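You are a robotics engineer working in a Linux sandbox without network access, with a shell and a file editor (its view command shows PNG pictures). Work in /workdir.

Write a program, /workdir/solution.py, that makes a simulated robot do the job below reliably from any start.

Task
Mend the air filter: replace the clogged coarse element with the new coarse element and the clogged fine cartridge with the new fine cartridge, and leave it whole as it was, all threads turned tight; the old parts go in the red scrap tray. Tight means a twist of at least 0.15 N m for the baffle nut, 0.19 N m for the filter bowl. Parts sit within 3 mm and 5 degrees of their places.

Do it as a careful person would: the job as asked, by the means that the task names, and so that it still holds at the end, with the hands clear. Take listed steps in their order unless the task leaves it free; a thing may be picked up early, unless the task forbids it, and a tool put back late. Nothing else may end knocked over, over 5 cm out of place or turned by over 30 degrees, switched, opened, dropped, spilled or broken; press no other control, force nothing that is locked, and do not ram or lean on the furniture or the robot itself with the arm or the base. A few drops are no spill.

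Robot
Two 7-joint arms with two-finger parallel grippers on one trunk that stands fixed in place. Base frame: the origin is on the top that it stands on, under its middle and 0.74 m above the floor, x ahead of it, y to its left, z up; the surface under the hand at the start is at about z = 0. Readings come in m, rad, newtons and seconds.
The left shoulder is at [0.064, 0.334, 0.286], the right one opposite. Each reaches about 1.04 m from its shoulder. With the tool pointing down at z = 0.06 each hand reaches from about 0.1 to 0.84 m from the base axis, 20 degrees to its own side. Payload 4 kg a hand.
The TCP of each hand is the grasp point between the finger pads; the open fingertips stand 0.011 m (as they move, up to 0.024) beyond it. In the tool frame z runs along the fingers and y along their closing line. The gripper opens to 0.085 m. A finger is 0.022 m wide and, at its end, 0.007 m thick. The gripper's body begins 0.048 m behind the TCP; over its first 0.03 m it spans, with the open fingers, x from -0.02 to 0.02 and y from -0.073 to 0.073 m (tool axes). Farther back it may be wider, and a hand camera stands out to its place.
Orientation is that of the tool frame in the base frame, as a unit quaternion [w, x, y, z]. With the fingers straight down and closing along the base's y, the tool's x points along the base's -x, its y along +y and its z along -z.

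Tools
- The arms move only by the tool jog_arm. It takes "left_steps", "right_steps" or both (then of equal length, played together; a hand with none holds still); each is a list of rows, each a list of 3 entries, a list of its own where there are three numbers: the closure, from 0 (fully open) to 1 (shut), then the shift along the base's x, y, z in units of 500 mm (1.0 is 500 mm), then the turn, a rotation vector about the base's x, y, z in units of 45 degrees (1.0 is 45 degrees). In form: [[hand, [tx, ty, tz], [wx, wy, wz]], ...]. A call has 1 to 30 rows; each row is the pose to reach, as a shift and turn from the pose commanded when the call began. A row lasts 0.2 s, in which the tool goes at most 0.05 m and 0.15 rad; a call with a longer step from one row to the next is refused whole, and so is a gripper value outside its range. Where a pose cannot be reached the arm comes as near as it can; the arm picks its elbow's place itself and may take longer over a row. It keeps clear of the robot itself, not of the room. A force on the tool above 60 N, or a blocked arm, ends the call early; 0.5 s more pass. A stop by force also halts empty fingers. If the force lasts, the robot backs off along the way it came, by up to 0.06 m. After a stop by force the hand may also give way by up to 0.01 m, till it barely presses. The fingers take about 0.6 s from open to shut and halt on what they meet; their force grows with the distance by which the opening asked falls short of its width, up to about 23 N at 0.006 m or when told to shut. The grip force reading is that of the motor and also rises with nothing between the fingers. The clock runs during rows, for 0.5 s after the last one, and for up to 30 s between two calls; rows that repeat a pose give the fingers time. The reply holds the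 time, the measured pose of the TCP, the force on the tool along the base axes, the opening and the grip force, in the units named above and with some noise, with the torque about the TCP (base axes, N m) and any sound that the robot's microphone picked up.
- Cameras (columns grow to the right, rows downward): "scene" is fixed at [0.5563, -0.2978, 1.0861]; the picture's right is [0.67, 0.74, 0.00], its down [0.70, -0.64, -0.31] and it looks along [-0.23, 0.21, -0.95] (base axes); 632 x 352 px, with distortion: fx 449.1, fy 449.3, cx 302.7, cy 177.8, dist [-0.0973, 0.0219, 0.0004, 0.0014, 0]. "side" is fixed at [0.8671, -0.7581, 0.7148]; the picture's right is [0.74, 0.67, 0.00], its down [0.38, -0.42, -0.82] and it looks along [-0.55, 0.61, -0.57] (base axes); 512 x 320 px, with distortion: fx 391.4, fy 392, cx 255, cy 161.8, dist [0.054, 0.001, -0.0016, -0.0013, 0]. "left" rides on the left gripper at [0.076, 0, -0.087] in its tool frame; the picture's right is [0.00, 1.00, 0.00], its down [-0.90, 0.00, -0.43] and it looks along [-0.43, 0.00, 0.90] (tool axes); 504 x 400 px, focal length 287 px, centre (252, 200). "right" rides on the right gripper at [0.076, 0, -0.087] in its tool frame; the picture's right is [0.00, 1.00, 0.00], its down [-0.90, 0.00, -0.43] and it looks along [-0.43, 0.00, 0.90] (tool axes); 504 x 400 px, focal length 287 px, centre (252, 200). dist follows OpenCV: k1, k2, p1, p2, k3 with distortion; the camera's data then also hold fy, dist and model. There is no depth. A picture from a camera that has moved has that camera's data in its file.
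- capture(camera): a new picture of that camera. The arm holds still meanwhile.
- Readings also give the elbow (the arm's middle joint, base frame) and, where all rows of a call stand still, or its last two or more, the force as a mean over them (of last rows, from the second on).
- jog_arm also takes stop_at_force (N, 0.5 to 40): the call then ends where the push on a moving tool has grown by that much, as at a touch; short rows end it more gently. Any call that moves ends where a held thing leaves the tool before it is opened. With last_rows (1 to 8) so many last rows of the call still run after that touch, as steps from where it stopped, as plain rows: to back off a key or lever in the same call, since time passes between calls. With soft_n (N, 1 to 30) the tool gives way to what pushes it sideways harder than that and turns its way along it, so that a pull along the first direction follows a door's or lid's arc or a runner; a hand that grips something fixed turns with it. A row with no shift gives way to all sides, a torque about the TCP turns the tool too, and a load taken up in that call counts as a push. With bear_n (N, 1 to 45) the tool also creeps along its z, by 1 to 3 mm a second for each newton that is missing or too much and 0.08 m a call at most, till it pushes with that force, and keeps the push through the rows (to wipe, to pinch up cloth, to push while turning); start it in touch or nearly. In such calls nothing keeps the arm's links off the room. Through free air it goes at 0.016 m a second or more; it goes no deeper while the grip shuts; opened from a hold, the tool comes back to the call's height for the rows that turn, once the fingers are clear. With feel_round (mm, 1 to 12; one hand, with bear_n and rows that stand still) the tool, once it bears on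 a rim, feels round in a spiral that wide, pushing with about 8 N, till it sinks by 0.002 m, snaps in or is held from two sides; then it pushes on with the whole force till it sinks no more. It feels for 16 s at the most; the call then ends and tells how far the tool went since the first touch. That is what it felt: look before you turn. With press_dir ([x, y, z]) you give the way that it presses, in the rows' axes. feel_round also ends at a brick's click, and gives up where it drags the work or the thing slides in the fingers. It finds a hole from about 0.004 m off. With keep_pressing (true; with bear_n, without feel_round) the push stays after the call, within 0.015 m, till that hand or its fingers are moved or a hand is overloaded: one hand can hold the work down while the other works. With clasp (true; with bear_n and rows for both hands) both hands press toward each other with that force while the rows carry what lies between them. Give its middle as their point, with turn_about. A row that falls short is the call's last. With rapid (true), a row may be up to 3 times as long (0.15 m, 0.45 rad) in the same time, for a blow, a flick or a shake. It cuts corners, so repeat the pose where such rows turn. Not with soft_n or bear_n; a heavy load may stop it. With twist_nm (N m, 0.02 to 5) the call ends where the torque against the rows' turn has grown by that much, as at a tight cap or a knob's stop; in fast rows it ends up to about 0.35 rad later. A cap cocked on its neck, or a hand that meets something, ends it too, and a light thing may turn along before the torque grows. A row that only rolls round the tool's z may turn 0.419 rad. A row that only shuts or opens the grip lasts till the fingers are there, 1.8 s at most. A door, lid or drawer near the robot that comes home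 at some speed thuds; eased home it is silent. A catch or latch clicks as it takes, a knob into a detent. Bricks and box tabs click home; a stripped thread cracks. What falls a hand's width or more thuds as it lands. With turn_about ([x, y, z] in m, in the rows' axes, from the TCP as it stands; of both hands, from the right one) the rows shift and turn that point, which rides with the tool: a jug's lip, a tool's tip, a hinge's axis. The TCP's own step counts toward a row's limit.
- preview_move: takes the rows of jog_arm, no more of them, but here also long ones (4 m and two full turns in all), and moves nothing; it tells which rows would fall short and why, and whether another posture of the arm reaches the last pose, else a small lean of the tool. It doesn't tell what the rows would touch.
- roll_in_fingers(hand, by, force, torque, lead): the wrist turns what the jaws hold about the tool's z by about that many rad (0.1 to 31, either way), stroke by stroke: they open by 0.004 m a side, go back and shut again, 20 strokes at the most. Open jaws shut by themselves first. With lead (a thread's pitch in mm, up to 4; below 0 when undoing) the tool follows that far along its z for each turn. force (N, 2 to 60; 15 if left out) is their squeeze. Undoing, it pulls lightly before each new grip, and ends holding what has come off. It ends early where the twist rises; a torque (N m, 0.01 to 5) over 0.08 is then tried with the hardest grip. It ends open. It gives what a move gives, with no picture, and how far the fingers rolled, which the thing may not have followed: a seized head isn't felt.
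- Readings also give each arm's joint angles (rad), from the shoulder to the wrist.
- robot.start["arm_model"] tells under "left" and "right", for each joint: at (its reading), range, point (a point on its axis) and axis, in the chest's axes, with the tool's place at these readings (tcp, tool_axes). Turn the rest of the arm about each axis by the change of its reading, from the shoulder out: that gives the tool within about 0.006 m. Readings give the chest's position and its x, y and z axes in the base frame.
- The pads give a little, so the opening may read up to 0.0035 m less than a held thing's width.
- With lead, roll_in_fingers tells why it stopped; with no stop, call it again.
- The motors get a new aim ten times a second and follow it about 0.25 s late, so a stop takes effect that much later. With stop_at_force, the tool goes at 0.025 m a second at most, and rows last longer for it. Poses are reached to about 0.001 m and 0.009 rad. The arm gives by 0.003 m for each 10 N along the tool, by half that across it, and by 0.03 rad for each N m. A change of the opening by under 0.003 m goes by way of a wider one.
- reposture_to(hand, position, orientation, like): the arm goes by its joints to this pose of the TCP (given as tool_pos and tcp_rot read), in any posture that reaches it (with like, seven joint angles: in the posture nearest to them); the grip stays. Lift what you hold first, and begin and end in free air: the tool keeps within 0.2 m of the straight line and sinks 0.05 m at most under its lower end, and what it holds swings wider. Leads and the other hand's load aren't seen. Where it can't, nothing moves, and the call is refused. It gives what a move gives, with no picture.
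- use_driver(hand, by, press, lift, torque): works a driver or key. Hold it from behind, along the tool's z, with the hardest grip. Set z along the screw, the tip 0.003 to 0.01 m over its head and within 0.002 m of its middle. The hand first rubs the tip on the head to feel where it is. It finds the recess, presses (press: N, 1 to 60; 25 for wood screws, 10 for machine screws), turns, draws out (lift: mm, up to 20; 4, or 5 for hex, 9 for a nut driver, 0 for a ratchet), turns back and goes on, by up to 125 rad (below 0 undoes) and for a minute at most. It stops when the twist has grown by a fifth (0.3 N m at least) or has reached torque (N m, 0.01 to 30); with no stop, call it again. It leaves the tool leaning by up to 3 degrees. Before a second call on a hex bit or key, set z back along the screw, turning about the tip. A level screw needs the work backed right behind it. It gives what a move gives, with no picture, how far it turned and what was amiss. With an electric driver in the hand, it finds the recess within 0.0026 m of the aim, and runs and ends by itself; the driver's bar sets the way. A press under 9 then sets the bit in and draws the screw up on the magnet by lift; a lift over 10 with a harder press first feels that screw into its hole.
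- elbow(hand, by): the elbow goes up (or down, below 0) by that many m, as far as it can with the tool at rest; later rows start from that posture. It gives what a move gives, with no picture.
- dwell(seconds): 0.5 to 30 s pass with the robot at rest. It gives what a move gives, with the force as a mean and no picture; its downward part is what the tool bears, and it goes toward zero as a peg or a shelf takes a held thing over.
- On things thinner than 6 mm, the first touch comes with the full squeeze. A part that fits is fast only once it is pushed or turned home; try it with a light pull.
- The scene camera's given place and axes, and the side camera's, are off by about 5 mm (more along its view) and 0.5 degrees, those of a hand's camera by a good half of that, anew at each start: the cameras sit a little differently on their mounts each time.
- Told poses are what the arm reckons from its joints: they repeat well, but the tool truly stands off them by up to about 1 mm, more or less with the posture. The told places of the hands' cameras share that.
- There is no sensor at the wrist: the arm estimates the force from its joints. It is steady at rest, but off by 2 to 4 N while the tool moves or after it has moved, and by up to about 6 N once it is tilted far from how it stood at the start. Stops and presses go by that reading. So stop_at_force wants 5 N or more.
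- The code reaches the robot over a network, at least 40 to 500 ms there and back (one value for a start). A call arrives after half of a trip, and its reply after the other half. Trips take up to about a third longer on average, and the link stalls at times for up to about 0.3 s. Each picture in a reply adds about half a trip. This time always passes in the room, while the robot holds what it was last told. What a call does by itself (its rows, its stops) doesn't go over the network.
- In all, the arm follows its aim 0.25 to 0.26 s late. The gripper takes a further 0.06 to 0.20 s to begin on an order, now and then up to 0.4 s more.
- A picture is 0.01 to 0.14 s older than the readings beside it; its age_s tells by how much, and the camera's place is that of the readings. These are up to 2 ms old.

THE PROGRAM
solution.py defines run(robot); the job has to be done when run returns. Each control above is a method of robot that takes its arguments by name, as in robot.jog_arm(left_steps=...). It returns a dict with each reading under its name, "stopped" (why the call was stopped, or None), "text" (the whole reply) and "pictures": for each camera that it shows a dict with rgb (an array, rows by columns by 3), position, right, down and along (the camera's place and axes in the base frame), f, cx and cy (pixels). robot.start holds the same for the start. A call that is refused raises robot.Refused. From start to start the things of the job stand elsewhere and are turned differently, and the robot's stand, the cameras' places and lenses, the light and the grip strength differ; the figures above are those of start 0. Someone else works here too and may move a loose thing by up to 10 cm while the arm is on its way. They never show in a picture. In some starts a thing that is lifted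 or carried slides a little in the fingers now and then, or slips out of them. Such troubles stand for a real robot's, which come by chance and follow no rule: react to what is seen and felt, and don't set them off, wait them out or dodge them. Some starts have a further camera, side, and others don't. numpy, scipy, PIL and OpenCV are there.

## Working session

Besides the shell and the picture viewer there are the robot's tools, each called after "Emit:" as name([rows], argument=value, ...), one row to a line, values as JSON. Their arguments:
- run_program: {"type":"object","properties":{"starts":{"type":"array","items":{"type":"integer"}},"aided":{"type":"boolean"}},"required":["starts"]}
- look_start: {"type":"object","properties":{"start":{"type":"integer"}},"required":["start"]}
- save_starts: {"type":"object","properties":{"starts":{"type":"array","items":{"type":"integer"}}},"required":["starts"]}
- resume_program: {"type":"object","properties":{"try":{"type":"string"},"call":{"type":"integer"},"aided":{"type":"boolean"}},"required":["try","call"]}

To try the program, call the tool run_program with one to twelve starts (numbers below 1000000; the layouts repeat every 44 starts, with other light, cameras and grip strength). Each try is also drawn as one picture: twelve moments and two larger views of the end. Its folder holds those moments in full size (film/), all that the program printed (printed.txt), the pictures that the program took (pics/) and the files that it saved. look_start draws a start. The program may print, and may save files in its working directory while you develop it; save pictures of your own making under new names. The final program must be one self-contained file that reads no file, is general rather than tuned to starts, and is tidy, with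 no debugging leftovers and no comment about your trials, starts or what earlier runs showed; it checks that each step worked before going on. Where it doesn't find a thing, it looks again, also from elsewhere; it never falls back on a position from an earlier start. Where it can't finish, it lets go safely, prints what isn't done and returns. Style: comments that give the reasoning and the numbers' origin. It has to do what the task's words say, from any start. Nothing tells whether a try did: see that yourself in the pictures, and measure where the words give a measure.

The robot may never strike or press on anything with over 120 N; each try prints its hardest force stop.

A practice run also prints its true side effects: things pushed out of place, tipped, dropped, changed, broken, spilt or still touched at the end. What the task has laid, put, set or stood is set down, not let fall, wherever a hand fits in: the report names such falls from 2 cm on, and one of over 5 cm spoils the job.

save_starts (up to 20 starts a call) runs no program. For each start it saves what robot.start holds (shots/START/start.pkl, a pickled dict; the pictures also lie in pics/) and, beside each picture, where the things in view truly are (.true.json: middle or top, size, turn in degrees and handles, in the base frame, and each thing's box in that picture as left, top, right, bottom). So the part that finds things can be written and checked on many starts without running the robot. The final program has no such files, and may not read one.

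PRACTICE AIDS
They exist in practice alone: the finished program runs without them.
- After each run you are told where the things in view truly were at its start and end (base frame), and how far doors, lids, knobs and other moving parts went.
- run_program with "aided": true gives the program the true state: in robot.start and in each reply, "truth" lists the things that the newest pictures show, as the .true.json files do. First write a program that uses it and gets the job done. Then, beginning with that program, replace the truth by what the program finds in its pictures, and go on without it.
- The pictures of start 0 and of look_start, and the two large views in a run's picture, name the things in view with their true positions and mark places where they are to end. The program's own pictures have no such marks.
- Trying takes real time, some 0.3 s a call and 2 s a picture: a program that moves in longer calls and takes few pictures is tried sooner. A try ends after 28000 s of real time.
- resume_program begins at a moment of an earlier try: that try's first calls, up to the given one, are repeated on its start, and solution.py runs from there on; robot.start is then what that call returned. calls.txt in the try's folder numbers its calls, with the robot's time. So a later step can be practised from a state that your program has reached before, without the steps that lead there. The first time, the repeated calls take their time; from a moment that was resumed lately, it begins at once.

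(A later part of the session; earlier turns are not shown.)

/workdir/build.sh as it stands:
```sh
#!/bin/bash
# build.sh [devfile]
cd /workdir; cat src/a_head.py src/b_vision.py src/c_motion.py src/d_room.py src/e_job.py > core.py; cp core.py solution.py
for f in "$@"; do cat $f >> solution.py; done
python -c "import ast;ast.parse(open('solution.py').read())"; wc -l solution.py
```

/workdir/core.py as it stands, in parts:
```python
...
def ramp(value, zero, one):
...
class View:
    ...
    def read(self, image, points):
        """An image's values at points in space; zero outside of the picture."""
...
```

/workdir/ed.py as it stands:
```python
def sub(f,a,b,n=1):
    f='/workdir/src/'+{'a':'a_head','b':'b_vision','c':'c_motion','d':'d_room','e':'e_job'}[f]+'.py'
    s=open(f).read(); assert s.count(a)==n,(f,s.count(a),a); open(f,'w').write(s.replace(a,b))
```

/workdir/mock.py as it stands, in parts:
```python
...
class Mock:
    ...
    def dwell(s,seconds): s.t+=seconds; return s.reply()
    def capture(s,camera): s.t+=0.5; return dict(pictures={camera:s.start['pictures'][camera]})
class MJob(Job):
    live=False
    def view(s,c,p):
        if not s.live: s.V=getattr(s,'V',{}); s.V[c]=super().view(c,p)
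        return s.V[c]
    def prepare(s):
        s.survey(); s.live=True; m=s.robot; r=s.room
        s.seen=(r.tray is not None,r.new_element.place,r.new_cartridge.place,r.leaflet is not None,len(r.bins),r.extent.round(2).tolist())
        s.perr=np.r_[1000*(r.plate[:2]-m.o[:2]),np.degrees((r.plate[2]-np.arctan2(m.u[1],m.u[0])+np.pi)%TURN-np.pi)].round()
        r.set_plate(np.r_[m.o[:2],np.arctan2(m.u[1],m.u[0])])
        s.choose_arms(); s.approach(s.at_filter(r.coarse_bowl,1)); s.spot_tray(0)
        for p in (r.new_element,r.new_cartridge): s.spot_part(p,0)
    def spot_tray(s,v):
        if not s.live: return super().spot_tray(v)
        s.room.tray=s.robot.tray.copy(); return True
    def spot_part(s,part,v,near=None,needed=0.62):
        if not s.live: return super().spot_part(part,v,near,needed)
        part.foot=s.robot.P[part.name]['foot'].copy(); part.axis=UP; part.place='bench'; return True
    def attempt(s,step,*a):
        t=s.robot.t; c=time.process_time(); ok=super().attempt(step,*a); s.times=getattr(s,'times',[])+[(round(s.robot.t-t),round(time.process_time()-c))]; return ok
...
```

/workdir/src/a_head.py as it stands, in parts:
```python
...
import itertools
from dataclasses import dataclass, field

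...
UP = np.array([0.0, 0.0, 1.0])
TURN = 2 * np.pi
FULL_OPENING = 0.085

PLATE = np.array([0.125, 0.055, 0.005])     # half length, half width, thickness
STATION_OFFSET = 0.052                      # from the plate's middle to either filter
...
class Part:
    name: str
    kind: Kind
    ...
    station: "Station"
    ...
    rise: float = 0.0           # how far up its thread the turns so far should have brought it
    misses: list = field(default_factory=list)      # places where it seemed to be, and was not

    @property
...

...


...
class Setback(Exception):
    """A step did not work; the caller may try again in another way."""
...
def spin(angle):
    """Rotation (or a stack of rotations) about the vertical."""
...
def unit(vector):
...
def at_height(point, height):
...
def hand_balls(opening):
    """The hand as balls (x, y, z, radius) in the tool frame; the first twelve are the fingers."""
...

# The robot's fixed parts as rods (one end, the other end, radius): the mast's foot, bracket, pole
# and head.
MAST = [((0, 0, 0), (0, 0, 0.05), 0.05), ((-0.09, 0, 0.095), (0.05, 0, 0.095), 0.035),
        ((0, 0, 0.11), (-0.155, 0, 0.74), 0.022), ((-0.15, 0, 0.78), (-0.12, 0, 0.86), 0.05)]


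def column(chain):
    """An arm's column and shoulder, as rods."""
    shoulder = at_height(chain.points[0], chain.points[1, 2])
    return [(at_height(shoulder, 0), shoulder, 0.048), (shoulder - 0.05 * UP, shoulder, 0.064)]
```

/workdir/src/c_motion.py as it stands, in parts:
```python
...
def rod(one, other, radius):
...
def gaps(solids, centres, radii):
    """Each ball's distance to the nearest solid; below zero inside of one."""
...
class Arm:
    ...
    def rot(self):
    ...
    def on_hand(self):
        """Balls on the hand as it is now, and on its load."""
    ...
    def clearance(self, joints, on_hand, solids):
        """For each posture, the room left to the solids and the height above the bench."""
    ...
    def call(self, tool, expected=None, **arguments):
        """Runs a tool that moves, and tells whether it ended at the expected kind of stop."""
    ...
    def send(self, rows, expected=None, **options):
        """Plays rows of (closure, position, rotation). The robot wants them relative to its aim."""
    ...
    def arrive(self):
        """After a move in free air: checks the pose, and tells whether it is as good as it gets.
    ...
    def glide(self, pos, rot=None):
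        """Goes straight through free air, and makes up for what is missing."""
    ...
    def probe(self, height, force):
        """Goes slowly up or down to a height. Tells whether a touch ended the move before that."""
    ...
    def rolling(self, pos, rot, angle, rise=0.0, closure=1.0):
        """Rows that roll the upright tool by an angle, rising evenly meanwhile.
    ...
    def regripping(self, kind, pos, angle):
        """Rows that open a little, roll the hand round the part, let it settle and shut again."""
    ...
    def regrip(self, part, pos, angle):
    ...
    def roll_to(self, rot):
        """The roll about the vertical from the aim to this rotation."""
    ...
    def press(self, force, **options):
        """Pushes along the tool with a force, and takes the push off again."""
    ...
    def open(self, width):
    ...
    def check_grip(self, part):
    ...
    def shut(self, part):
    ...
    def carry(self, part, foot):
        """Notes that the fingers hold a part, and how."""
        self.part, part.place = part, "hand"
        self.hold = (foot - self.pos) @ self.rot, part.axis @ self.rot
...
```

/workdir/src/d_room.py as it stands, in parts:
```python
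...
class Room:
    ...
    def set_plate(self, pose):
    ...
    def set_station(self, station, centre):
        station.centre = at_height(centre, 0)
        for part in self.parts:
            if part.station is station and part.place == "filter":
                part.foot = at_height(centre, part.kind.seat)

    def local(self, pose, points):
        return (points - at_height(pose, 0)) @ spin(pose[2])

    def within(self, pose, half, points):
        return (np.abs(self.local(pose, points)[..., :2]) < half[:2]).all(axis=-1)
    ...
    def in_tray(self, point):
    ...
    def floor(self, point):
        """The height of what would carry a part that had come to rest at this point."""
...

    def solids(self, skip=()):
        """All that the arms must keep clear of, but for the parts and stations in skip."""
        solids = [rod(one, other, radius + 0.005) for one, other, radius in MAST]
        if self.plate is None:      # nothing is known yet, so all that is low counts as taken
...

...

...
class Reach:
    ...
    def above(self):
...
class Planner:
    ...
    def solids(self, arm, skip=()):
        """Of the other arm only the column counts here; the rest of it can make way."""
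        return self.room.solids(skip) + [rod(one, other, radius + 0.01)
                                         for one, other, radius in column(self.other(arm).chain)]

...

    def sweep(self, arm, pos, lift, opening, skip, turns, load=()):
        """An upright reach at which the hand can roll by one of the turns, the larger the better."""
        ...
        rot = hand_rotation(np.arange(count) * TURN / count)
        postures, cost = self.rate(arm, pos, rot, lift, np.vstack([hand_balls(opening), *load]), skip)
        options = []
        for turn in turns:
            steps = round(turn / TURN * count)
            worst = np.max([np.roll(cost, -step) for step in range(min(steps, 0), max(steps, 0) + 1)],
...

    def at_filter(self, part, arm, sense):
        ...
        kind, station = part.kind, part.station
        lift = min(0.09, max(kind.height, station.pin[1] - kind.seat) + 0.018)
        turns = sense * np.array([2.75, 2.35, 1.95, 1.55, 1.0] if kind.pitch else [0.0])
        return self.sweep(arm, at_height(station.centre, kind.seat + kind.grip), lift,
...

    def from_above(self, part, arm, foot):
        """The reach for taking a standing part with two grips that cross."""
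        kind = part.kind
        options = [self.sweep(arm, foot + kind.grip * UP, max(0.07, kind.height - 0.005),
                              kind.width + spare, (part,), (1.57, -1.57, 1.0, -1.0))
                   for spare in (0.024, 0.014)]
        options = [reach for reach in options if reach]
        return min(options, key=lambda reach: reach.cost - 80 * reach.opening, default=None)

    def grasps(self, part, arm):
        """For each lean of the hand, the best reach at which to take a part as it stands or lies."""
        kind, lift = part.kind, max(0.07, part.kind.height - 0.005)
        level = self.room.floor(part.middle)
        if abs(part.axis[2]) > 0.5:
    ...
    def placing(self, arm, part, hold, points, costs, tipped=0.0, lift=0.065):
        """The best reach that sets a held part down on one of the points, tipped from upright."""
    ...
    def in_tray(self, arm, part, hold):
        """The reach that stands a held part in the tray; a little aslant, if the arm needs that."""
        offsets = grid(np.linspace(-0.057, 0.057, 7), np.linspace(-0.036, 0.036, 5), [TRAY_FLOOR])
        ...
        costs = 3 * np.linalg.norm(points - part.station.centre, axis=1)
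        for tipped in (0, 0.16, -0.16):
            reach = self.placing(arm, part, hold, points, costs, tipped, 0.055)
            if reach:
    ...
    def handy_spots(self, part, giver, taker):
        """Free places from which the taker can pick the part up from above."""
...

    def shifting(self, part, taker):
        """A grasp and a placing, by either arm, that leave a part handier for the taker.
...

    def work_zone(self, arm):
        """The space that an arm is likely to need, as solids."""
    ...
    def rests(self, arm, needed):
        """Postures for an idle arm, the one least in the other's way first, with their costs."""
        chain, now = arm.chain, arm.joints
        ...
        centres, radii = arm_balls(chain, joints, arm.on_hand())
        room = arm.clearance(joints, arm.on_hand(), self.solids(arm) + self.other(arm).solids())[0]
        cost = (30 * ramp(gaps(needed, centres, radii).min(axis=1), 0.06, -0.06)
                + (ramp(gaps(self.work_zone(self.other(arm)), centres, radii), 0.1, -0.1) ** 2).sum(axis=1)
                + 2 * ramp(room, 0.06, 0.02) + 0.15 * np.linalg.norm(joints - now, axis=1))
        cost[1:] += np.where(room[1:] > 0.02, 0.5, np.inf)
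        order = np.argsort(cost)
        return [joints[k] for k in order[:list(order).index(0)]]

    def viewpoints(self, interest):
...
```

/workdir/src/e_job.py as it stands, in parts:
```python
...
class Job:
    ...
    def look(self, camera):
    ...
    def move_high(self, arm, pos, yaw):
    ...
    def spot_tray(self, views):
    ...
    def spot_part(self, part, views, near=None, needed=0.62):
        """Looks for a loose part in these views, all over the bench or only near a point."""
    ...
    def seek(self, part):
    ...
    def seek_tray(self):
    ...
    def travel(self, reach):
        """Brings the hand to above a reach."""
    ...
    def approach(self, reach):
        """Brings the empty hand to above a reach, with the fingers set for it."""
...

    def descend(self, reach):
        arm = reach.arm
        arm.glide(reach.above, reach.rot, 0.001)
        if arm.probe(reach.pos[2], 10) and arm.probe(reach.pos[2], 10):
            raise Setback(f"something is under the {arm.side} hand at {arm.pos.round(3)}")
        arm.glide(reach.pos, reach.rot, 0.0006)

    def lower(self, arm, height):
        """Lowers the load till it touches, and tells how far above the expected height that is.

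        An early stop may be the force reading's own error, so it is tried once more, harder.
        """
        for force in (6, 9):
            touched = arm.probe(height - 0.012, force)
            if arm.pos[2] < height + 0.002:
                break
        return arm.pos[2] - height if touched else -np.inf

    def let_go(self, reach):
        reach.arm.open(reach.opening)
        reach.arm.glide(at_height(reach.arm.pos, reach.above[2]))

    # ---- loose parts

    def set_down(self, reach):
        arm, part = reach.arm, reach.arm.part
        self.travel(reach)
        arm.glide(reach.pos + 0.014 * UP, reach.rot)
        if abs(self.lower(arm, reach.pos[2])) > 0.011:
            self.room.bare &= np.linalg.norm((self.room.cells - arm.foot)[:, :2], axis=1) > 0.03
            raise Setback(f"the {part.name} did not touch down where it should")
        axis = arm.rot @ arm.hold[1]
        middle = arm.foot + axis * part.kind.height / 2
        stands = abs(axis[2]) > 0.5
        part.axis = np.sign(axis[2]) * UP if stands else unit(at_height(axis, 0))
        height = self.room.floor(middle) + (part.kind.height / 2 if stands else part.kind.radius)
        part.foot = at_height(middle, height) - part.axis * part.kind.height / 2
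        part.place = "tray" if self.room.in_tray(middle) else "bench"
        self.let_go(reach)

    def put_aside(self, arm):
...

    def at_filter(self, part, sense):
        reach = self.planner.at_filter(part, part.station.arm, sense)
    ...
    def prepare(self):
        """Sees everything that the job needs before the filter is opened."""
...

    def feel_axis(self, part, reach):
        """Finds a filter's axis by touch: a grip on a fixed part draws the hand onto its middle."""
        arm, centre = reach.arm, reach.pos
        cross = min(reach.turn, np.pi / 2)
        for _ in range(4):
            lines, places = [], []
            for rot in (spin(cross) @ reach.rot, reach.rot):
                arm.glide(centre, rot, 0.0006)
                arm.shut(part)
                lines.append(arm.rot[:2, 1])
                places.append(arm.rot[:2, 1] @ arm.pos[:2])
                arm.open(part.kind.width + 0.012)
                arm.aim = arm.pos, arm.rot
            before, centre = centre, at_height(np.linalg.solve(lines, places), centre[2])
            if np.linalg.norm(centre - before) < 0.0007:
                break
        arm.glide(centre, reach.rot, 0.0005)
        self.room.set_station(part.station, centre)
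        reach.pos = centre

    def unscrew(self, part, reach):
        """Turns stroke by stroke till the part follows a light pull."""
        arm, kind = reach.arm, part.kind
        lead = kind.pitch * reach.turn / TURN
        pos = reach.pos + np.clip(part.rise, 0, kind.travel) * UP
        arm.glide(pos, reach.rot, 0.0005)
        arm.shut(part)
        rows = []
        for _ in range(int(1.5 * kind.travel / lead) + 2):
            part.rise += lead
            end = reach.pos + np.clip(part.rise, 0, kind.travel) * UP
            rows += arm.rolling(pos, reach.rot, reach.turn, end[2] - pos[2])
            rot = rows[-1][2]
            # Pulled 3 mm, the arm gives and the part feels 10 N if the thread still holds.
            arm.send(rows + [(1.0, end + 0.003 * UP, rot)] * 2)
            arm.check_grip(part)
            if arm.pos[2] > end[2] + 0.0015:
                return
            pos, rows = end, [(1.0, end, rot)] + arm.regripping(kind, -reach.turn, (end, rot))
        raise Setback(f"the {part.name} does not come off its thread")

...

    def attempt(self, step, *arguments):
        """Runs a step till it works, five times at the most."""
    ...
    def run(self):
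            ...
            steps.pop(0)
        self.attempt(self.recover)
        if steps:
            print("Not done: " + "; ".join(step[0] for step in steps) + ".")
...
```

```bash
cd /workdir; python - <<'EOF'
from ed import sub
sub('d','''        """Postures for an idle arm, the one least in the other's way first, with their costs."""''','''        """Postures in which an idle arm is less in the other's way than now, the best first."""''')
sub('d','''        room = arm.clearance(joints, arm.on_hand(), self.solids(arm) + self.other(arm).solids())[0]
        cost = (30 * ramp(gaps(needed, centres, radii).min(axis=1), 0.06, -0.06)
                + (ramp(gaps(self.work_zone(self.other(arm)), centres, radii), 0.1, -0.1) ** 2).sum(axis=1)
                + 2 * ramp(room, 0.06, 0.02) + 0.15 * np.linalg.norm(joints - now, axis=1))
        cost[1:] += np.where(room[1:] > 0.02, 0.5, np.inf)
        order = np.argsort(cost)
        return [joints[k] for k in order[:list(order).index(0)]]
''','''        solids = self.solids(arm) + self.other(arm).solids()
        room = arm.clearance(joints, arm.on_hand(), solids)[0]
        cost = (30 * ramp(gaps(needed, centres, radii).min(axis=1), 0.06, -0.06)
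                + (ramp(gaps(self.work_zone(self.other(arm)), centres, radii), 0.1, -0.1) ** 2).sum(axis=1)
                + 2 * ramp(room, 0.06, 0.02) + 0.15 * np.linalg.norm(joints - now, axis=1))
        cost[1:] += np.where(room[1:] > 0.02, 1.0, np.inf)
        joints, cost, staying = joints[cost < cost[0]], cost[cost < cost[0]], cost[0]
        if len(joints):     # one that lies beyond the mast or the other arm is hard to get to
            way = np.linspace(now, joints, 10)[2:].reshape(-1, 7)
            cost += 6 * (arm.clearance(way, arm.on_hand(), solids)[0].reshape(8, -1).min(axis=0) < 0)
        return [joints[k] for k in np.argsort(cost) if cost[k] < staying]
''')
sub('d','''        return self.room.solids(skip) + [rod(one, other, radius + 0.01)
                                         for one, other, radius in column(self.other(arm).chain)]''','''        return self.room.solids(skip) + column(self.other(arm).chain)''')
sub('a','''# The robot's fixed parts as rods (one end, the other end, radius): the mast's foot, bracket, pole
# and head.
MAST = [((0, 0, 0), (0, 0, 0.05), 0.05), ((-0.09, 0, 0.095), (0.05, 0, 0.095), 0.035),
        ((0, 0, 0.11), (-0.155, 0, 0.74), 0.022), ((-0.15, 0, 0.78), (-0.12, 0, 0.86), 0.05)]


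def column(chain):
    """An arm's column and shoulder, as rods."""
    shoulder = at_height(chain.points[0], chain.points[1, 2])
    return [(at_height(shoulder, 0), shoulder, 0.048), (shoulder - 0.05 * UP, shoulder, 0.064)]
''','''# The robot's mast as rods (one end, the other end, radius): its foot, bracket, pole and head.
MAST = [((0, 0, 0), (0, 0, 0.05), 0.055), ((-0.09, 0, 0.095), (0.05, 0, 0.095), 0.04),
        ((0, 0, 0.11), (-0.155, 0, 0.74), 0.027), ((-0.15, 0, 0.78), (-0.12, 0, 0.86), 0.055)]


def column(chain):
    """An arm's column and shoulder, as rods."""
    shoulder = at_height(chain.points[0], chain.points[1, 2])
    return [(at_height(shoulder, 0), shoulder, 0.049), (shoulder - 0.05 * UP, shoulder, 0.064)]
''')
sub('d','''self.room.solids(skip) + column(self.other(arm).chain)''','''self.room.solids(skip) + [rod(*item) for item in column(self.other(arm).chain)]''')
sub('d','''[rod(one, other, radius + 0.005) for one, other, radius in MAST]''','''[rod(*item) for item in MAST]''')
sub('d','''        lift = min(0.09, max(kind.height, station.pin[1] - kind.seat) + 0.018)
''','''        # Up there a load clears the pin and the parts beneath it, and empty fingers clear the part.
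        lift = max(station.pin[1] - kind.seat, kind.height - kind.grip + 0.021) + 0.02
''')
sub('d','''    def from_above(self, part, arm, foot):
        """The reach for taking a standing part with two grips that cross."""
        kind = part.kind
        options = [self.sweep(arm, foot + kind.grip * UP, max(0.07, kind.height - 0.005),
                              kind.width + spare, (part,), (1.57, -1.57, 1.0, -1.0))
                   for spare in (0.024, 0.014)]
''','''    def from_above(self, part, arm, foot):
        """The reach for taking a standing part with two grips that cross."""
        kind = part.kind
        options = [self.sweep(arm, foot + kind.grip * UP, HOVER - kind.grip, kind.width + spare,
                              (part,), (1.57, -1.57, 1.0, -1.0)) for spare in (0.024, 0.014)]
''')
sub('d','''        kind, lift = part.kind, max(0.07, part.kind.height - 0.005)
        level = self.room.floor(part.middle)''','''        kind, level = part.kind, self.room.floor(part.middle)''')
sub('d','''            options = []
            for spare in (0.022, 0.012):
                balls = hand_balls(kind.width + spare)''','''            options, lift = [], max(HOVER - pos[0, 2], 0.07)
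            for spare in (0.022, 0.012):
                balls = hand_balls(kind.width + spare)''')
sub('a','''FULL_OPENING = 0.085
''','''FULL_OPENING = 0.085
HOVER = 0.135       # with the TCP this high the fingers clear any loose part, wherever it has gone
''')
sub('d','''    def sweep(self, arm, pos, lift, opening, skip, turns, load=()):''','''    def sweep(self, arm, pos, lift, opening, skip, turns):''')
sub('d','''np.vstack([hand_balls(opening), *load]), skip)''','''hand_balls(opening), skip)''')
sub('d','''        """The reach that stands a held part in the tray; a little aslant, if the arm needs that."""''','''        """The reach that puts a held part in the tray: standing, else a little aslant, else lying."""''')
sub('d','''        for tipped in (0, 0.16, -0.16):
            reach = self.placing(arm, part, hold, points, costs, tipped, 0.055)''','''        for tipped in (0, 0.16, -0.16, np.pi / 2, -np.pi / 2, np.pi):
            reach = self.placing(arm, part, hold, points, costs, tipped, 0.055)''')
s=open('src/d_room.py').read()
a=s.index('    def shifting(self'); b=s.index('    def work_zone(')
s=s[:a]+'''    def aside(self, arm, part, hold, taker, tips=(0, np.pi / 2, -np.pi / 2)):
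        """The reach that leaves a held part handy for the taker: standing, or else lying."""
        spots = self.handy_spots(part, arm, taker)
        return next(filter(None, (self.placing(arm, part, hold, *spots, tipped) for tipped in tips)),
                    None)

    def any_grasps(self, part, taker):
        """Either arm's grasps, the best first, each with the hold that it gives."""
        grasps = sorted((reach for arm in self.arms for reach in self.grasps(part, arm)),
                        key=lambda reach: reach.cost + 1.5 * (reach.arm is not taker))
        return [(reach, ((part.foot - reach.pos) @ reach.rot, part.axis @ reach.rot))
                for reach in grasps]

    def shifting(self, part, taker):
        """A grasp after which a part can be left handier for the taker; standing, if at all possible."""
        grasps = self.any_grasps(part, taker)
        spots = {arm: self.handy_spots(part, arm, taker) for arm in {reach.arm for reach, _ in grasps}}
        for tips in ((0,), (np.pi / 2, -np.pi / 2)):
            for (reach, hold), tipped in itertools.product(grasps, tips):
                if self.placing(reach.arm, part, hold, *spots[reach.arm], tipped):
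                    return reach
        raise Setback(f"no hand can get at the {part.name}")

    def for_fitting(self, part, taker):
        """A grasp, and whether it is the last: one that holds the part upright and centred."""
        reach = part.upright and self.from_above(part, taker, part.foot)
        return (reach, True) if reach and reach.cost < 4 else (self.shifting(part, taker), False)

    def for_scrapping(self, part, taker):
        """A grasp, and whether it is the last: one with which the part can go in the tray."""
        for reach, hold in self.any_grasps(part, taker):
            if self.in_tray(reach.arm, part, hold):
                return reach, True
        return self.shifting(part, taker), False

'''+s[b:]
open('src/d_room.py','w').write(s)

s=open('src/e_job.py').read()
a=s.index('    def descend(self'); b=s.index('    def at_filter(self')
s=s[:a]+'''    def descend(self, reach):
        arm = reach.arm
        if arm.probe(reach.pos[2], 10) and arm.probe(reach.pos[2], 10):
            raise Setback(f"something is under the {arm.side} hand at {arm.pos.round(3)}")
        if not arm.arrive():
            arm.glide(reach.pos, reach.rot)

    def lower(self, arm, height):
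        """Lowers the load till it touches, and tells how far above the expected height that is.

        An early stop may be the force reading's own error, so it is tried once more, harder.
        """
        for force in (6, 9):
            if not arm.probe(height - 0.012, force):
                raise Setback(f"nothing bears the {arm.part.name} where it should")
            if arm.pos[2] < height + 0.002:
                break
        return arm.pos[2] - height

    def let_go(self, reach):
        reach.arm.open(reach.opening)
        reach.arm.glide(at_height(reach.arm.pos, reach.above[2]))

    # ---- loose parts

    def look_around(self, reach):
        """Looks down from above a reach, since what is near it may have been moved meanwhile."""
        room, view = self.room, self.look(reach.arm.side)
        for part in room.parts:
            if part.place in ("bench", "tray") and np.linalg.norm((part.foot - reach.pos)[:2]) < 0.2:
                self.spot_part(part, [view], part.middle)
        return view

    def set_down(self, arm, plan):
        """Sets the load down where the plan has it after a look from above."""
        room, part, looked_from = self.room, arm.part, None
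        for _ in range(6):
            reach = plan()
            if not reach:
                break
            self.travel(reach)
            if looked_from is not None and np.linalg.norm(reach.pos - looked_from) < 0.05:
                return self.touch_down(reach)
            looked_from, view = reach.pos, self.look_around(reach)
            if room.in_tray(reach.pos):
                self.check_tray(view)
            else:
                room.note_clutter(view, arm.foot)
        raise Setback(f"there is no place for the {part.name}")

    def check_tray(self, view):
        if not (self.spot_tray([view]) or self.spot_tray([self.look(name) for name in self.fixed])):
            self.room.tray = None
            raise Setback("the scrap tray has gone")

    def touch_down(self, reach):
        room, arm, part = self.room, reach.arm, reach.arm.part
        arm.glide(reach.pos + 0.02 * UP, reach.rot)
        if self.lower(arm, reach.pos[2]) > MOST_SLIDE:
            room.bare &= np.linalg.norm((room.cells - arm.foot)[:, :2], axis=1) > 0.03
            raise Setback(f"something is under the {part.name}")
        axis = arm.rot @ arm.hold[1]
        middle = arm.foot + axis * part.kind.height / 2
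        stands = abs(axis[2]) > 0.5
        part.axis = np.sign(axis[2]) * UP if stands else unit(at_height(axis, 0))
        height = room.floor(middle) + (part.kind.height / 2 if stands else part.kind.radius)
        part.foot = at_height(middle, height) - part.axis * part.kind.height / 2
        part.place = "tray" if room.in_tray(middle) else "bench"
        self.let_go(reach)

    def put_aside(self, arm, taker=None):
        part = arm.part
        self.set_down(arm, lambda: self.planner.aside(arm, part, arm.hold, taker or part.station.arm))

    def grasp(self, part, reach):
        """Takes a part and lifts it.

        A grip centres a standing part only along the closing line, so if the hand can roll there, a
        second grip follows across the first; after it the part's axis is the tool's.
        """
        arm, foot = reach.arm, part.foot
        self.descend(reach)
        arm.shut(part)
        if reach.turn:
            for sense in (1,) if abs(reach.turn) > 1.4 else (1, -1, 1):
                arm.regrip(part, reach.pos, sense * reach.turn)
            foot = at_height(arm.pos, foot[2])
        arm.carry(part, foot - ((foot - arm.pos) @ arm.rot[:, 1]) * arm.rot[:, 1])
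        arm.glide(reach.pos + 0.06 * UP)

    def fetch(self, part, plan, taker):
        """Gets a loose part into a hand as the plan wants it, if need be after moving it first."""
        seen_by = None
        for _ in range(16):
            if part.place == "lost":
                self.seek(part)
            reach, last = plan(part, taker)
            # It may have been moved at any time, so the last look is from right above it.
            seen = seen_by is reach.arm and np.linalg.norm(reach.arm.pos - reach.above) < 0.03
            self.approach(reach)
            if seen:
                self.grasp(part, reach)
                if last:
                    return reach.arm
                self.put_aside(reach.arm, taker)
                seen_by = None
            elif self.spot_part(part, [self.look_around(reach)], part.middle, 0.5):
                seen_by = reach.arm
            else:
                part.misses.append(part.middle)
                part.place, seen_by = "lost", None
        raise Setback(f"the {part.name} could not be picked up")

    # ---- the filter

'''+s[b:]
a=s.index('    def feel_axis(self'); b=s.index('    def attempt(self')
s=s[:a]+'''    def feel_axis(self, part, reach):
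        """Finds a filter's axis by touch: a grip on a fixed part draws the hand onto its middle.

        One grip tells the place along its closing line, so two that cross tell all of it.
        """
        room, arm, station = self.room, reach.arm, part.station
        lines, places = [arm.rot[:2, 1]], [arm.rot[:2, 1] @ arm.pos[:2]]
        for sense in (1, -1) * 3:
            arm.regrip(part, reach.pos, sense * min(reach.turn, np.pi / 2))
            lines, places = [lines[-1], arm.rot[:2, 1]], [places[-1], arm.rot[:2, 1] @ arm.pos[:2]]
            before, reach.pos = reach.pos, at_height(np.linalg.solve(lines, places), reach.pos[2])
            if sense < 0 and np.linalg.norm(reach.pos - before) < 0.001:
                break
        if not room.coarse.felt:    # the whole plate was seen off by as much
            room.set_plate(room.plate + at_height(reach.pos - station.centre, 0))
        room.set_station(station, reach.pos)
        station.felt = True

    def unscrew(self, part, reach):
        """Turns stroke by stroke till the part follows a light pull."""
        arm, kind = reach.arm, part.kind
        lead = kind.pitch * reach.turn / TURN
        pos, rows = reach.pos + np.clip(part.rise, 0, kind.travel) * UP, []
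        for _ in range(int(1.5 * kind.travel / lead) + 2):
            part.rise += lead
            end = reach.pos + np.clip(part.rise, 0, kind.travel) * UP
            rows += arm.rolling(pos, reach.rot, reach.turn, end[2] - pos[2])
            # Pulled 3 mm, the arm gives and the part feels 10 N if the thread still holds.
            arm.send(rows + [(1.0, end + 0.003 * UP, rows[-1][2])] * 2)
            arm.check_grip(part)
            if arm.pos[2] > end[2] + 0.0016:
                return
            pos, rows = end, arm.regripping(kind, end, -reach.turn)
        raise Setback(f"the {part.name} does not come off its thread")

    def take_off(self, part):
        """Takes a part off the filter and lifts it clear."""
        reach, kind, station = self.at_filter(part, 1), part.kind, part.station
        arm = reach.arm
        self.approach(reach)
        try:
            self.descend(replace(reach, pos=reach.pos + np.clip(part.rise, 0, kind.travel) * UP))
            arm.shut(part)
        except Setback:
            if part.fallen:
                part.place = "lost"
            elif not self.room.coarse.felt:
                self.room.plate = None
            raise
        part.fallen = False
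        if not station.felt:
            self.feel_axis(part, reach)
        if kind.pitch:
            self.unscrew(part, reach)
        arm.carry(part, arm.pos - kind.grip * UP)
        if arm.probe(reach.above[2], 20) and arm.probe(reach.above[2], 20):
            arm.part, part.place = None, "filter"
            raise Setback(f"the {part.name} is stuck")
        arm.arrive()
        return arm

    def insert(self, part, reach):
        """Lowers a held part onto its stud, spigot or neck, and feels round if it sits on the rim."""
        arm, kind = reach.arm, part.kind
        self.travel(reach)
        home = kind.seat + kind.travel + arm.pos[2] - arm.foot[2]
        self.lower(arm, home)
        for feeling in (False, True):
            if feeling:
                arm.press(10, feel_round=5)
            if arm.pos[2] < home + MOST_SLIDE and (not kind.pitch or self.start_thread(part, reach)):
                return
        raise Setback(f"the {part.name} does not go onto its place")

    def start_thread(self, part, reach):
        """Makes the first stroke, slowly and with a light push, and tells if the thread has taken."""
        arm, kind = reach.arm, part.kind
        centre, (pos, rot) = part.station.centre, (arm.pos - 0.0015 * UP, arm.aim[1])
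        lead = kind.pitch * reach.turn / TURN
        arm.send([(1.0, centre + spin(share * reach.turn) @ (pos - centre) + share * lead * UP,
                   spin(share * reach.turn) @ rot) for share in np.linspace(0, 1, 22)])
        height, (pos, rot) = arm.pos[2], arm.aim
        arm.send([(1.0, at_height(pos, height + 0.003), rot)] * 2)
        if arm.pos[2] > height + 0.0016:
            arm.send(arm.rolling(*arm.aim, -reach.turn))
            return False
        arm.send([(1.0, at_height(pos, height), rot)])
        part.rise = kind.travel + lead
        return True

    def tighten(self, part, reach, twist):
        """Tells whether the part stands this twist. The hand ends open."""
        arm, angle = reach.arm, min(0.7, abs(reach.turn) / 2)
        arm.regrip(part, reach.pos + max(part.rise, 0) * UP, arm.roll_to(spin(reach.turn / 2) @ reach.rot))
        tight = arm.call("roll_in_fingers", "rose to the torque", hand=arm.side, by=angle, force=60,
                         torque=twist)
        arm.open(part.kind.width + 0.01)
        part.rise -= 0 if tight else part.kind.pitch * angle / TURN
        return tight

    def screw_home(self, part, reach):
        """Turns stroke by stroke till the twist rises, then tightens."""
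        arm, kind = reach.arm, part.kind
        lead = kind.pitch * reach.turn / TURN
        # The first grip may be one in which the part has slid, so the fingers open where they are.
        arm.open(kind.width + 0.01)
        while part.rise > -0.25 * kind.travel:
            pos = reach.pos + max(part.rise, 0) * UP
            arm.regrip(part, pos, arm.roll_to(reach.rot))
            stopped = arm.send(arm.rolling(pos, arm.aim[1], reach.turn, max(lead, -max(part.rise, 0))),
                               "torque grew", twist_nm=0.25)
            part.rise -= kind.pitch * arm.roll_to(reach.rot) / TURN
            if (stopped or part.rise < 0) and self.tighten(part, reach, kind.twists[0]):
                break
        else:       # it must be home by now, so the fingers are too weak for the twist aimed at
            if not any(self.tighten(part, reach, twist) for twist in kind.twists[1:]):
                raise Setback(f"the {part.name} does not get tight")
        if part.rise > 0.35 * kind.travel:
            raise Setback(f"the {part.name} jammed before it was home")

    # ---- the steps

    def remove(self, part):
        """Takes a part off and stands it on the bench."""
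        if self.room.plate is None:
            self.prepare()
        if part.place == "filter":
            self.put_aside(self.take_off(part))
        elif part.place == "lost":
            self.seek(part)

    def scrap(self, part):
        """Takes a clogged part off and puts it in the tray, with the other arm if it is too far."""
        planner = self.planner
        taker = min(self.arms, key=lambda arm: abs(
            np.linalg.norm((self.room.tray - arm.chain.points[0])[:2]) - 0.45))
        arm = self.take_off(part) if part.place == "filter" else None
        if arm and not planner.in_tray(arm, part, arm.hold):
            self.put_aside(arm, taker)
        if part.place != "hand":
            arm = self.fetch(part, planner.for_scrapping, taker)
        self.set_down(arm, lambda: planner.in_tray(arm, part, arm.hold))
        self.spot_part(part, [self.look(arm.side)], part.middle)
        if part.place != "tray":
            raise Setback(f"the {part.name} is not in the tray")

    def fit(self, part):
        """Puts a part on the filter and turns it tight. What a setback left there comes off first."""
        arm, kind = part.station.arm, part.kind
        if part.place == "filter":
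            self.take_off(part)
        else:
            self.fetch(part, self.planner.for_fitting, arm)
        reach = self.at_filter(part, -1)
        self.insert(part, reach)
        if not kind.pitch:
            arm.press(15)
        arm.part = None
        self.room.seat(part)
        if kind.pitch:
            self.screw_home(part, reach)
        self.let_go(reach)

    def recover(self):
        """After a setback: hands up, loads on the bench, and nothing taken for granted."""
        for arm in self.arms:
            part = arm.part
            if part and arm.opening < part.kind.width / 2:
                arm.part, part.place, part.foot, part.fallen = None, "lost", arm.foot, True
                if np.linalg.norm((part.foot - part.station.centre)[:2]) < 0.01:
                    self.room.seat(part)        # it has most likely fallen straight onto its place
                self.robot.dwell(seconds=2)     # it may roll for a while
            if not arm.part and arm.closure == 1:
                arm.open(max(arm.opening + 0.016, 0.05))
            if arm.pos[2] < 0.2:
                arm.probe(min(arm.pos[2] + 0.09, 0.21), 20)
            if arm.part:
                self.put_aside(arm)
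        if self.room.plate is not None and self.room.tray is None:
            self.seek_tray()

    def withdraw(self):
        """Takes the hands well clear of everything."""
        self.recover()
        for arm in self.arms:
            if arm.pos[2] < 0.29:
                self.move_high(arm, at_height(arm.pos, 0.3), np.arctan2(-arm.rot[0, 1], arm.rot[1, 1]))

'''+s[b:]
s=s.replace("        self.attempt(self.recover)\n","        self.attempt(self.withdraw)\n")
open('src/e_job.py','w').write(s)
sub('a','from dataclasses import dataclass, field','from dataclasses import dataclass, field, replace')
sub('a','''HOVER = 0.135 ''','''MOST_SLIDE = 0.014  # a load that touches down this much early may just have slid in the fingers
HOVER = 0.135 ''')
sub('a','''    misses: list''','''    fallen: bool = False        # whether it has slipped from the fingers and not been held since
    misses: list''')
sub('c','''        self.part, part.place = part, "hand"''','''        self.part, part.place, part.fallen = part, "hand", False''')
sub('d','''        for part in self.parts:
            if part.station is station and part.place == "filter":
                part.foot = at_height(centre, part.kind.seat)
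''','''        for part in self.parts:
            if part.station is station and part.place == "filter":
                self.seat(part)

    def seat(self, part):
        part.place, part.axis = "filter", UP
        part.foot = at_height(part.station.centre, part.kind.seat)
''')
sub('d','''    def solids(self, skip=()):
        """All that''','''    def note_clutter(self, view, point):
        """Notes what a close view shows to be other than bench, within a hand's width of a point."""
        near = np.linalg.norm((self.cells - point)[:, :2], axis=1) < 0.05
        self.bare &= ~(near & (view.read((1 - view.colours["bench"]) * view.open, self.cells) > 0.8))

    def solids(self, skip=()):
        """All that''')
EOF
sed -i 's/    def spot_part(s,part,v,near=None,needed=0.62):/    def look_around(s,reach): return None\n    def check_tray(s,v): pass\n    def spot_part(s,part,v,near=None,needed=0.62):/; s/part.axis=UP; part.place=.bench.; return True/part.axis=UP; part.place="tray" if s.room.in_tray(part.middle) else "bench"; return True/; s/^class MJob(Job):/Room.note_clutter=lambda *a: None\nclass MJob(Job):/' mock.py; ./build.sh; python mock.py '[0,33,36,16]' v 2>&1 | cut -c1-330
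```

```text
1798 solution.py
Both inserts are replaced, all threads are tight, the old parts are in the tray.
== 0 t 807 calls 264 cpu 13 q3 1.15 rep 21 ['right', 'right'] [ 1. 11.  0.] (True, 'bench', 'bench', True, 1, [[-0.6, -0.33], [0.6, 0.53]]) [(11, 3), (72, 1), (126, 1), (22, 1), (78, 2), (161, 1), (62, 1), (21, 1), (54, 2), (92, 0), (105, 1), (3, 0)]
Both inserts are replaced, all threads are tight, the old parts are in the tray.
== 33 t 757 calls 250 cpu 13 q3 1.19 rep 10 ['right', 'right'] [ 3. -4. -1.] (True, 'bench', 'bench', True, 1, [[-0.6, -0.32], [0.6, 0.53]]) [(11, 4), (66, 1), (127, 1), (22, 1), (70, 2), (152, 1), (62, 1), (21, 1), (53, 2), (83, 1), (88, 0), (3, 0)]
Both inserts are replaced, all threads are tight, the old parts are in the tray.
== 36 t 770 calls 247 cpu 11 q3 0.86 rep 19 ['right', 'right'] [-9. -3. -0.] (True, 'bench', 'bench', True, 1, [[-0.59, -0.32], [0.6, 0.53]]) [(11, 3), (66, 1), (127, 1), (22, 1), (43, 0), (161, 1), (62, 1), (21, 1), (57, 2), (92, 1), (105, 1), (3, 0)]
Both inserts are replaced, all threads are tight, the old parts are in the tray.
== 16 t 860 calls 297 cpu 10 q3 0.74 rep 9 ['left', 'left'] [ 1.  4. -1.] (True, 'bench', 'bench', True, 1, [[-0.61, -0.31], [0.6, 0.53]]) [(15, 2), (88, 1), (181, 1), (22, 1), (28, 0), (171, 1), (64, 1), (20, 1), (52, 2), (94, 0), (120, 1), (3, 0)]
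```

```bash
cd /workdir; (python mock.py 'range(1,22)' > mock1.txt 2>&1 &) ; python mock.py 'range(22,44)' > mock2.txt 2>&1; sleep 5; cat mock1.txt mock2.txt | grep -v ^Both | cut -c1-75
```

```text
== 1 t 796 calls 263 cpu 14 q3 0.80 rep 18 ['left', 'left'] [ 2.  9. -0.] (
== 2 t 764 calls 249 cpu 10 q3 0.83 rep 13 ['right', 'right'] [3. 1. 0.] (T
== 3 t 774 calls 254 cpu 12 q3 0.74 rep 17 ['left', 'left'] [ 1.  1. -1.] (
== 4 t 758 calls 239 cpu 8 q3 0.85 rep 18 ['right', 'right'] [ 1. 12. -2.] 
== 5 t 764 calls 245 cpu 9 q3 1.19 rep 18 ['right', 'right'] [-1.  1.  0.] 
== 6 t 758 calls 238 cpu 7 q3 0.75 rep 15 ['right', 'right'] [6. 1. 1.] (Tr
== 7 t 749 calls 244 cpu 9 q3 1.06 rep 14 ['right', 'right'] [ 0. -3.  0.] 
== 8 t 723 calls 232 cpu 8 q3 0.71 rep 12 ['right', 'right'] [6. 7. 1.] (Tr
== 9 t 761 calls 246 cpu 9 q3 0.86 rep 16 ['right', 'right'] [ 6. -2. -0.] 
== 10 t 713 calls 229 cpu 9 q3 0.74 rep 8 ['right', 'right'] [ 9. 19. -1.] 
== 11 t 749 calls 243 cpu 10 q3 0.86 rep 14 ['right', 'right'] [ 2. -4. -1.
== 12 t 782 calls 251 cpu 10 q3 1.09 rep 21 ['right', 'right'] [ 1. -6. -0.
== 13 t 732 calls 232 cpu 9 q3 0.74 rep 8 ['right', 'right'] [ 0. -1. -1.] 
== 14 t 741 calls 240 cpu 11 q3 1.15 rep 12 ['right', 'right'] [-14.  -0.  
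== 15 t 767 calls 240 cpu 9 q3 0.75 rep 19 ['right', 'right'] [6. 1. 1.] (T
== 16 t 860 calls 297 cpu 9 q3 0.74 rep 9 ['left', 'left'] [ 1.  4. -1.] (T
== 17 t 721 calls 228 cpu 8 q3 1.14 rep 13 ['right', 'right'] [-2. -3. -1.]
== 18 t 765 calls 249 cpu 9 q3 0.79 rep 14 ['left', 'left'] [-1. -0.  0.] (
== 19 t 791 calls 262 cpu 11 q3 0.76 rep 14 ['left', 'left'] [ 4. -1. -1.] 
== 20 t 731 calls 233 cpu 7 q3 1.07 rep 13 ['right', 'right'] [-0. -4. -1.]
== 21 t 790 calls 259 cpu 11 q3 1.56 rep 16 ['right', 'right'] [-9. -8. -1.
== 22 t 731 calls 239 cpu 11 q3 1.04 rep 10 ['right', 'right'] [-6. -2.  0.
== 23 t 759 calls 243 cpu 11 q3 1.12 rep 16 ['right', 'right'] [ 0. -7. -1.
== 24 t 729 calls 234 cpu 9 q3 0.74 rep 14 ['right', 'right'] [16.  8. -0.]
== 25 t 799 calls 261 cpu 12 q3 1.22 rep 20 ['right', 'right'] [ 5.  0. -1.
== 26 t 782 calls 259 cpu 9 q3 1.15 rep 16 ['right', 'right'] [ 5.  0. -1.]
== 27 t 728 calls 232 cpu 8 q3 2.22 rep 8 ['right', 'right'] [ 7.  8. -0.] 
== 28 t 738 calls 236 cpu 7 q3 0.74 rep 13 ['right', 'right'] [7. 5. 0.] (T
== 29 t 783 calls 258 cpu 11 q3 1.07 rep 13 ['right', 'right'] [-1. -6. -2.
== 30 t 782 calls 259 cpu 11 q3 0.78 rep 11 ['left', 'left'] [-1.  5.  0.] 
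== 31 t 738 calls 242 cpu 11 q3 1.05 rep 11 ['right', 'right'] [ 0. -2. -1.
== 32 t 728 calls 235 cpu 9 q3 0.82 rep 13 ['left', 'left'] [-0.  6. -0.] (
== 33 t 757 calls 250 cpu 11 q3 1.19 rep 10 ['right', 'right'] [ 3. -4. -1.
== 34 t 737 calls 233 cpu 9 q3 1.26 rep 15 ['right', 'right'] [-0.  3.  1.]
== 35 t 757 calls 245 cpu 10 q3 1.24 rep 15 ['right', 'right'] [  0. -15.  
== 36 t 770 calls 247 cpu 11 q3 0.86 rep 19 ['right', 'right'] [-9. -3. -0.
== 37 t 762 calls 246 cpu 9 q3 1.27 rep 13 ['right', 'right'] [5. 9. 0.] (T
== 38 t 744 calls 236 cpu 7 q3 0.86 rep 18 ['right', 'right'] [ 2. -2. -1.]
== 39 t 755 calls 246 cpu 10 q3 0.74 rep 10 ['right', 'right'] [ 2.  4. -0.
== 40 t 715 calls 227 cpu 7 q3 0.96 rep 5 ['right', 'right'] [ 5. -0. -1.] 
== 41 t 744 calls 236 cpu 8 q3 0.90 rep 15 ['left', 'left'] [-6.  4. -1.] (
== 42 t 752 calls 238 cpu 8 q3 0.81 rep 13 ['right', 'right'] [10.  5.  0.]
== 43 t 767 calls 244 cpu 8 q3 0.74 rep 15 ['left', 'left'] [  0. -13.   1.
```

```bash
cd /workdir; ./build.sh dev_log.py
```

```text
1854 solution.py
```

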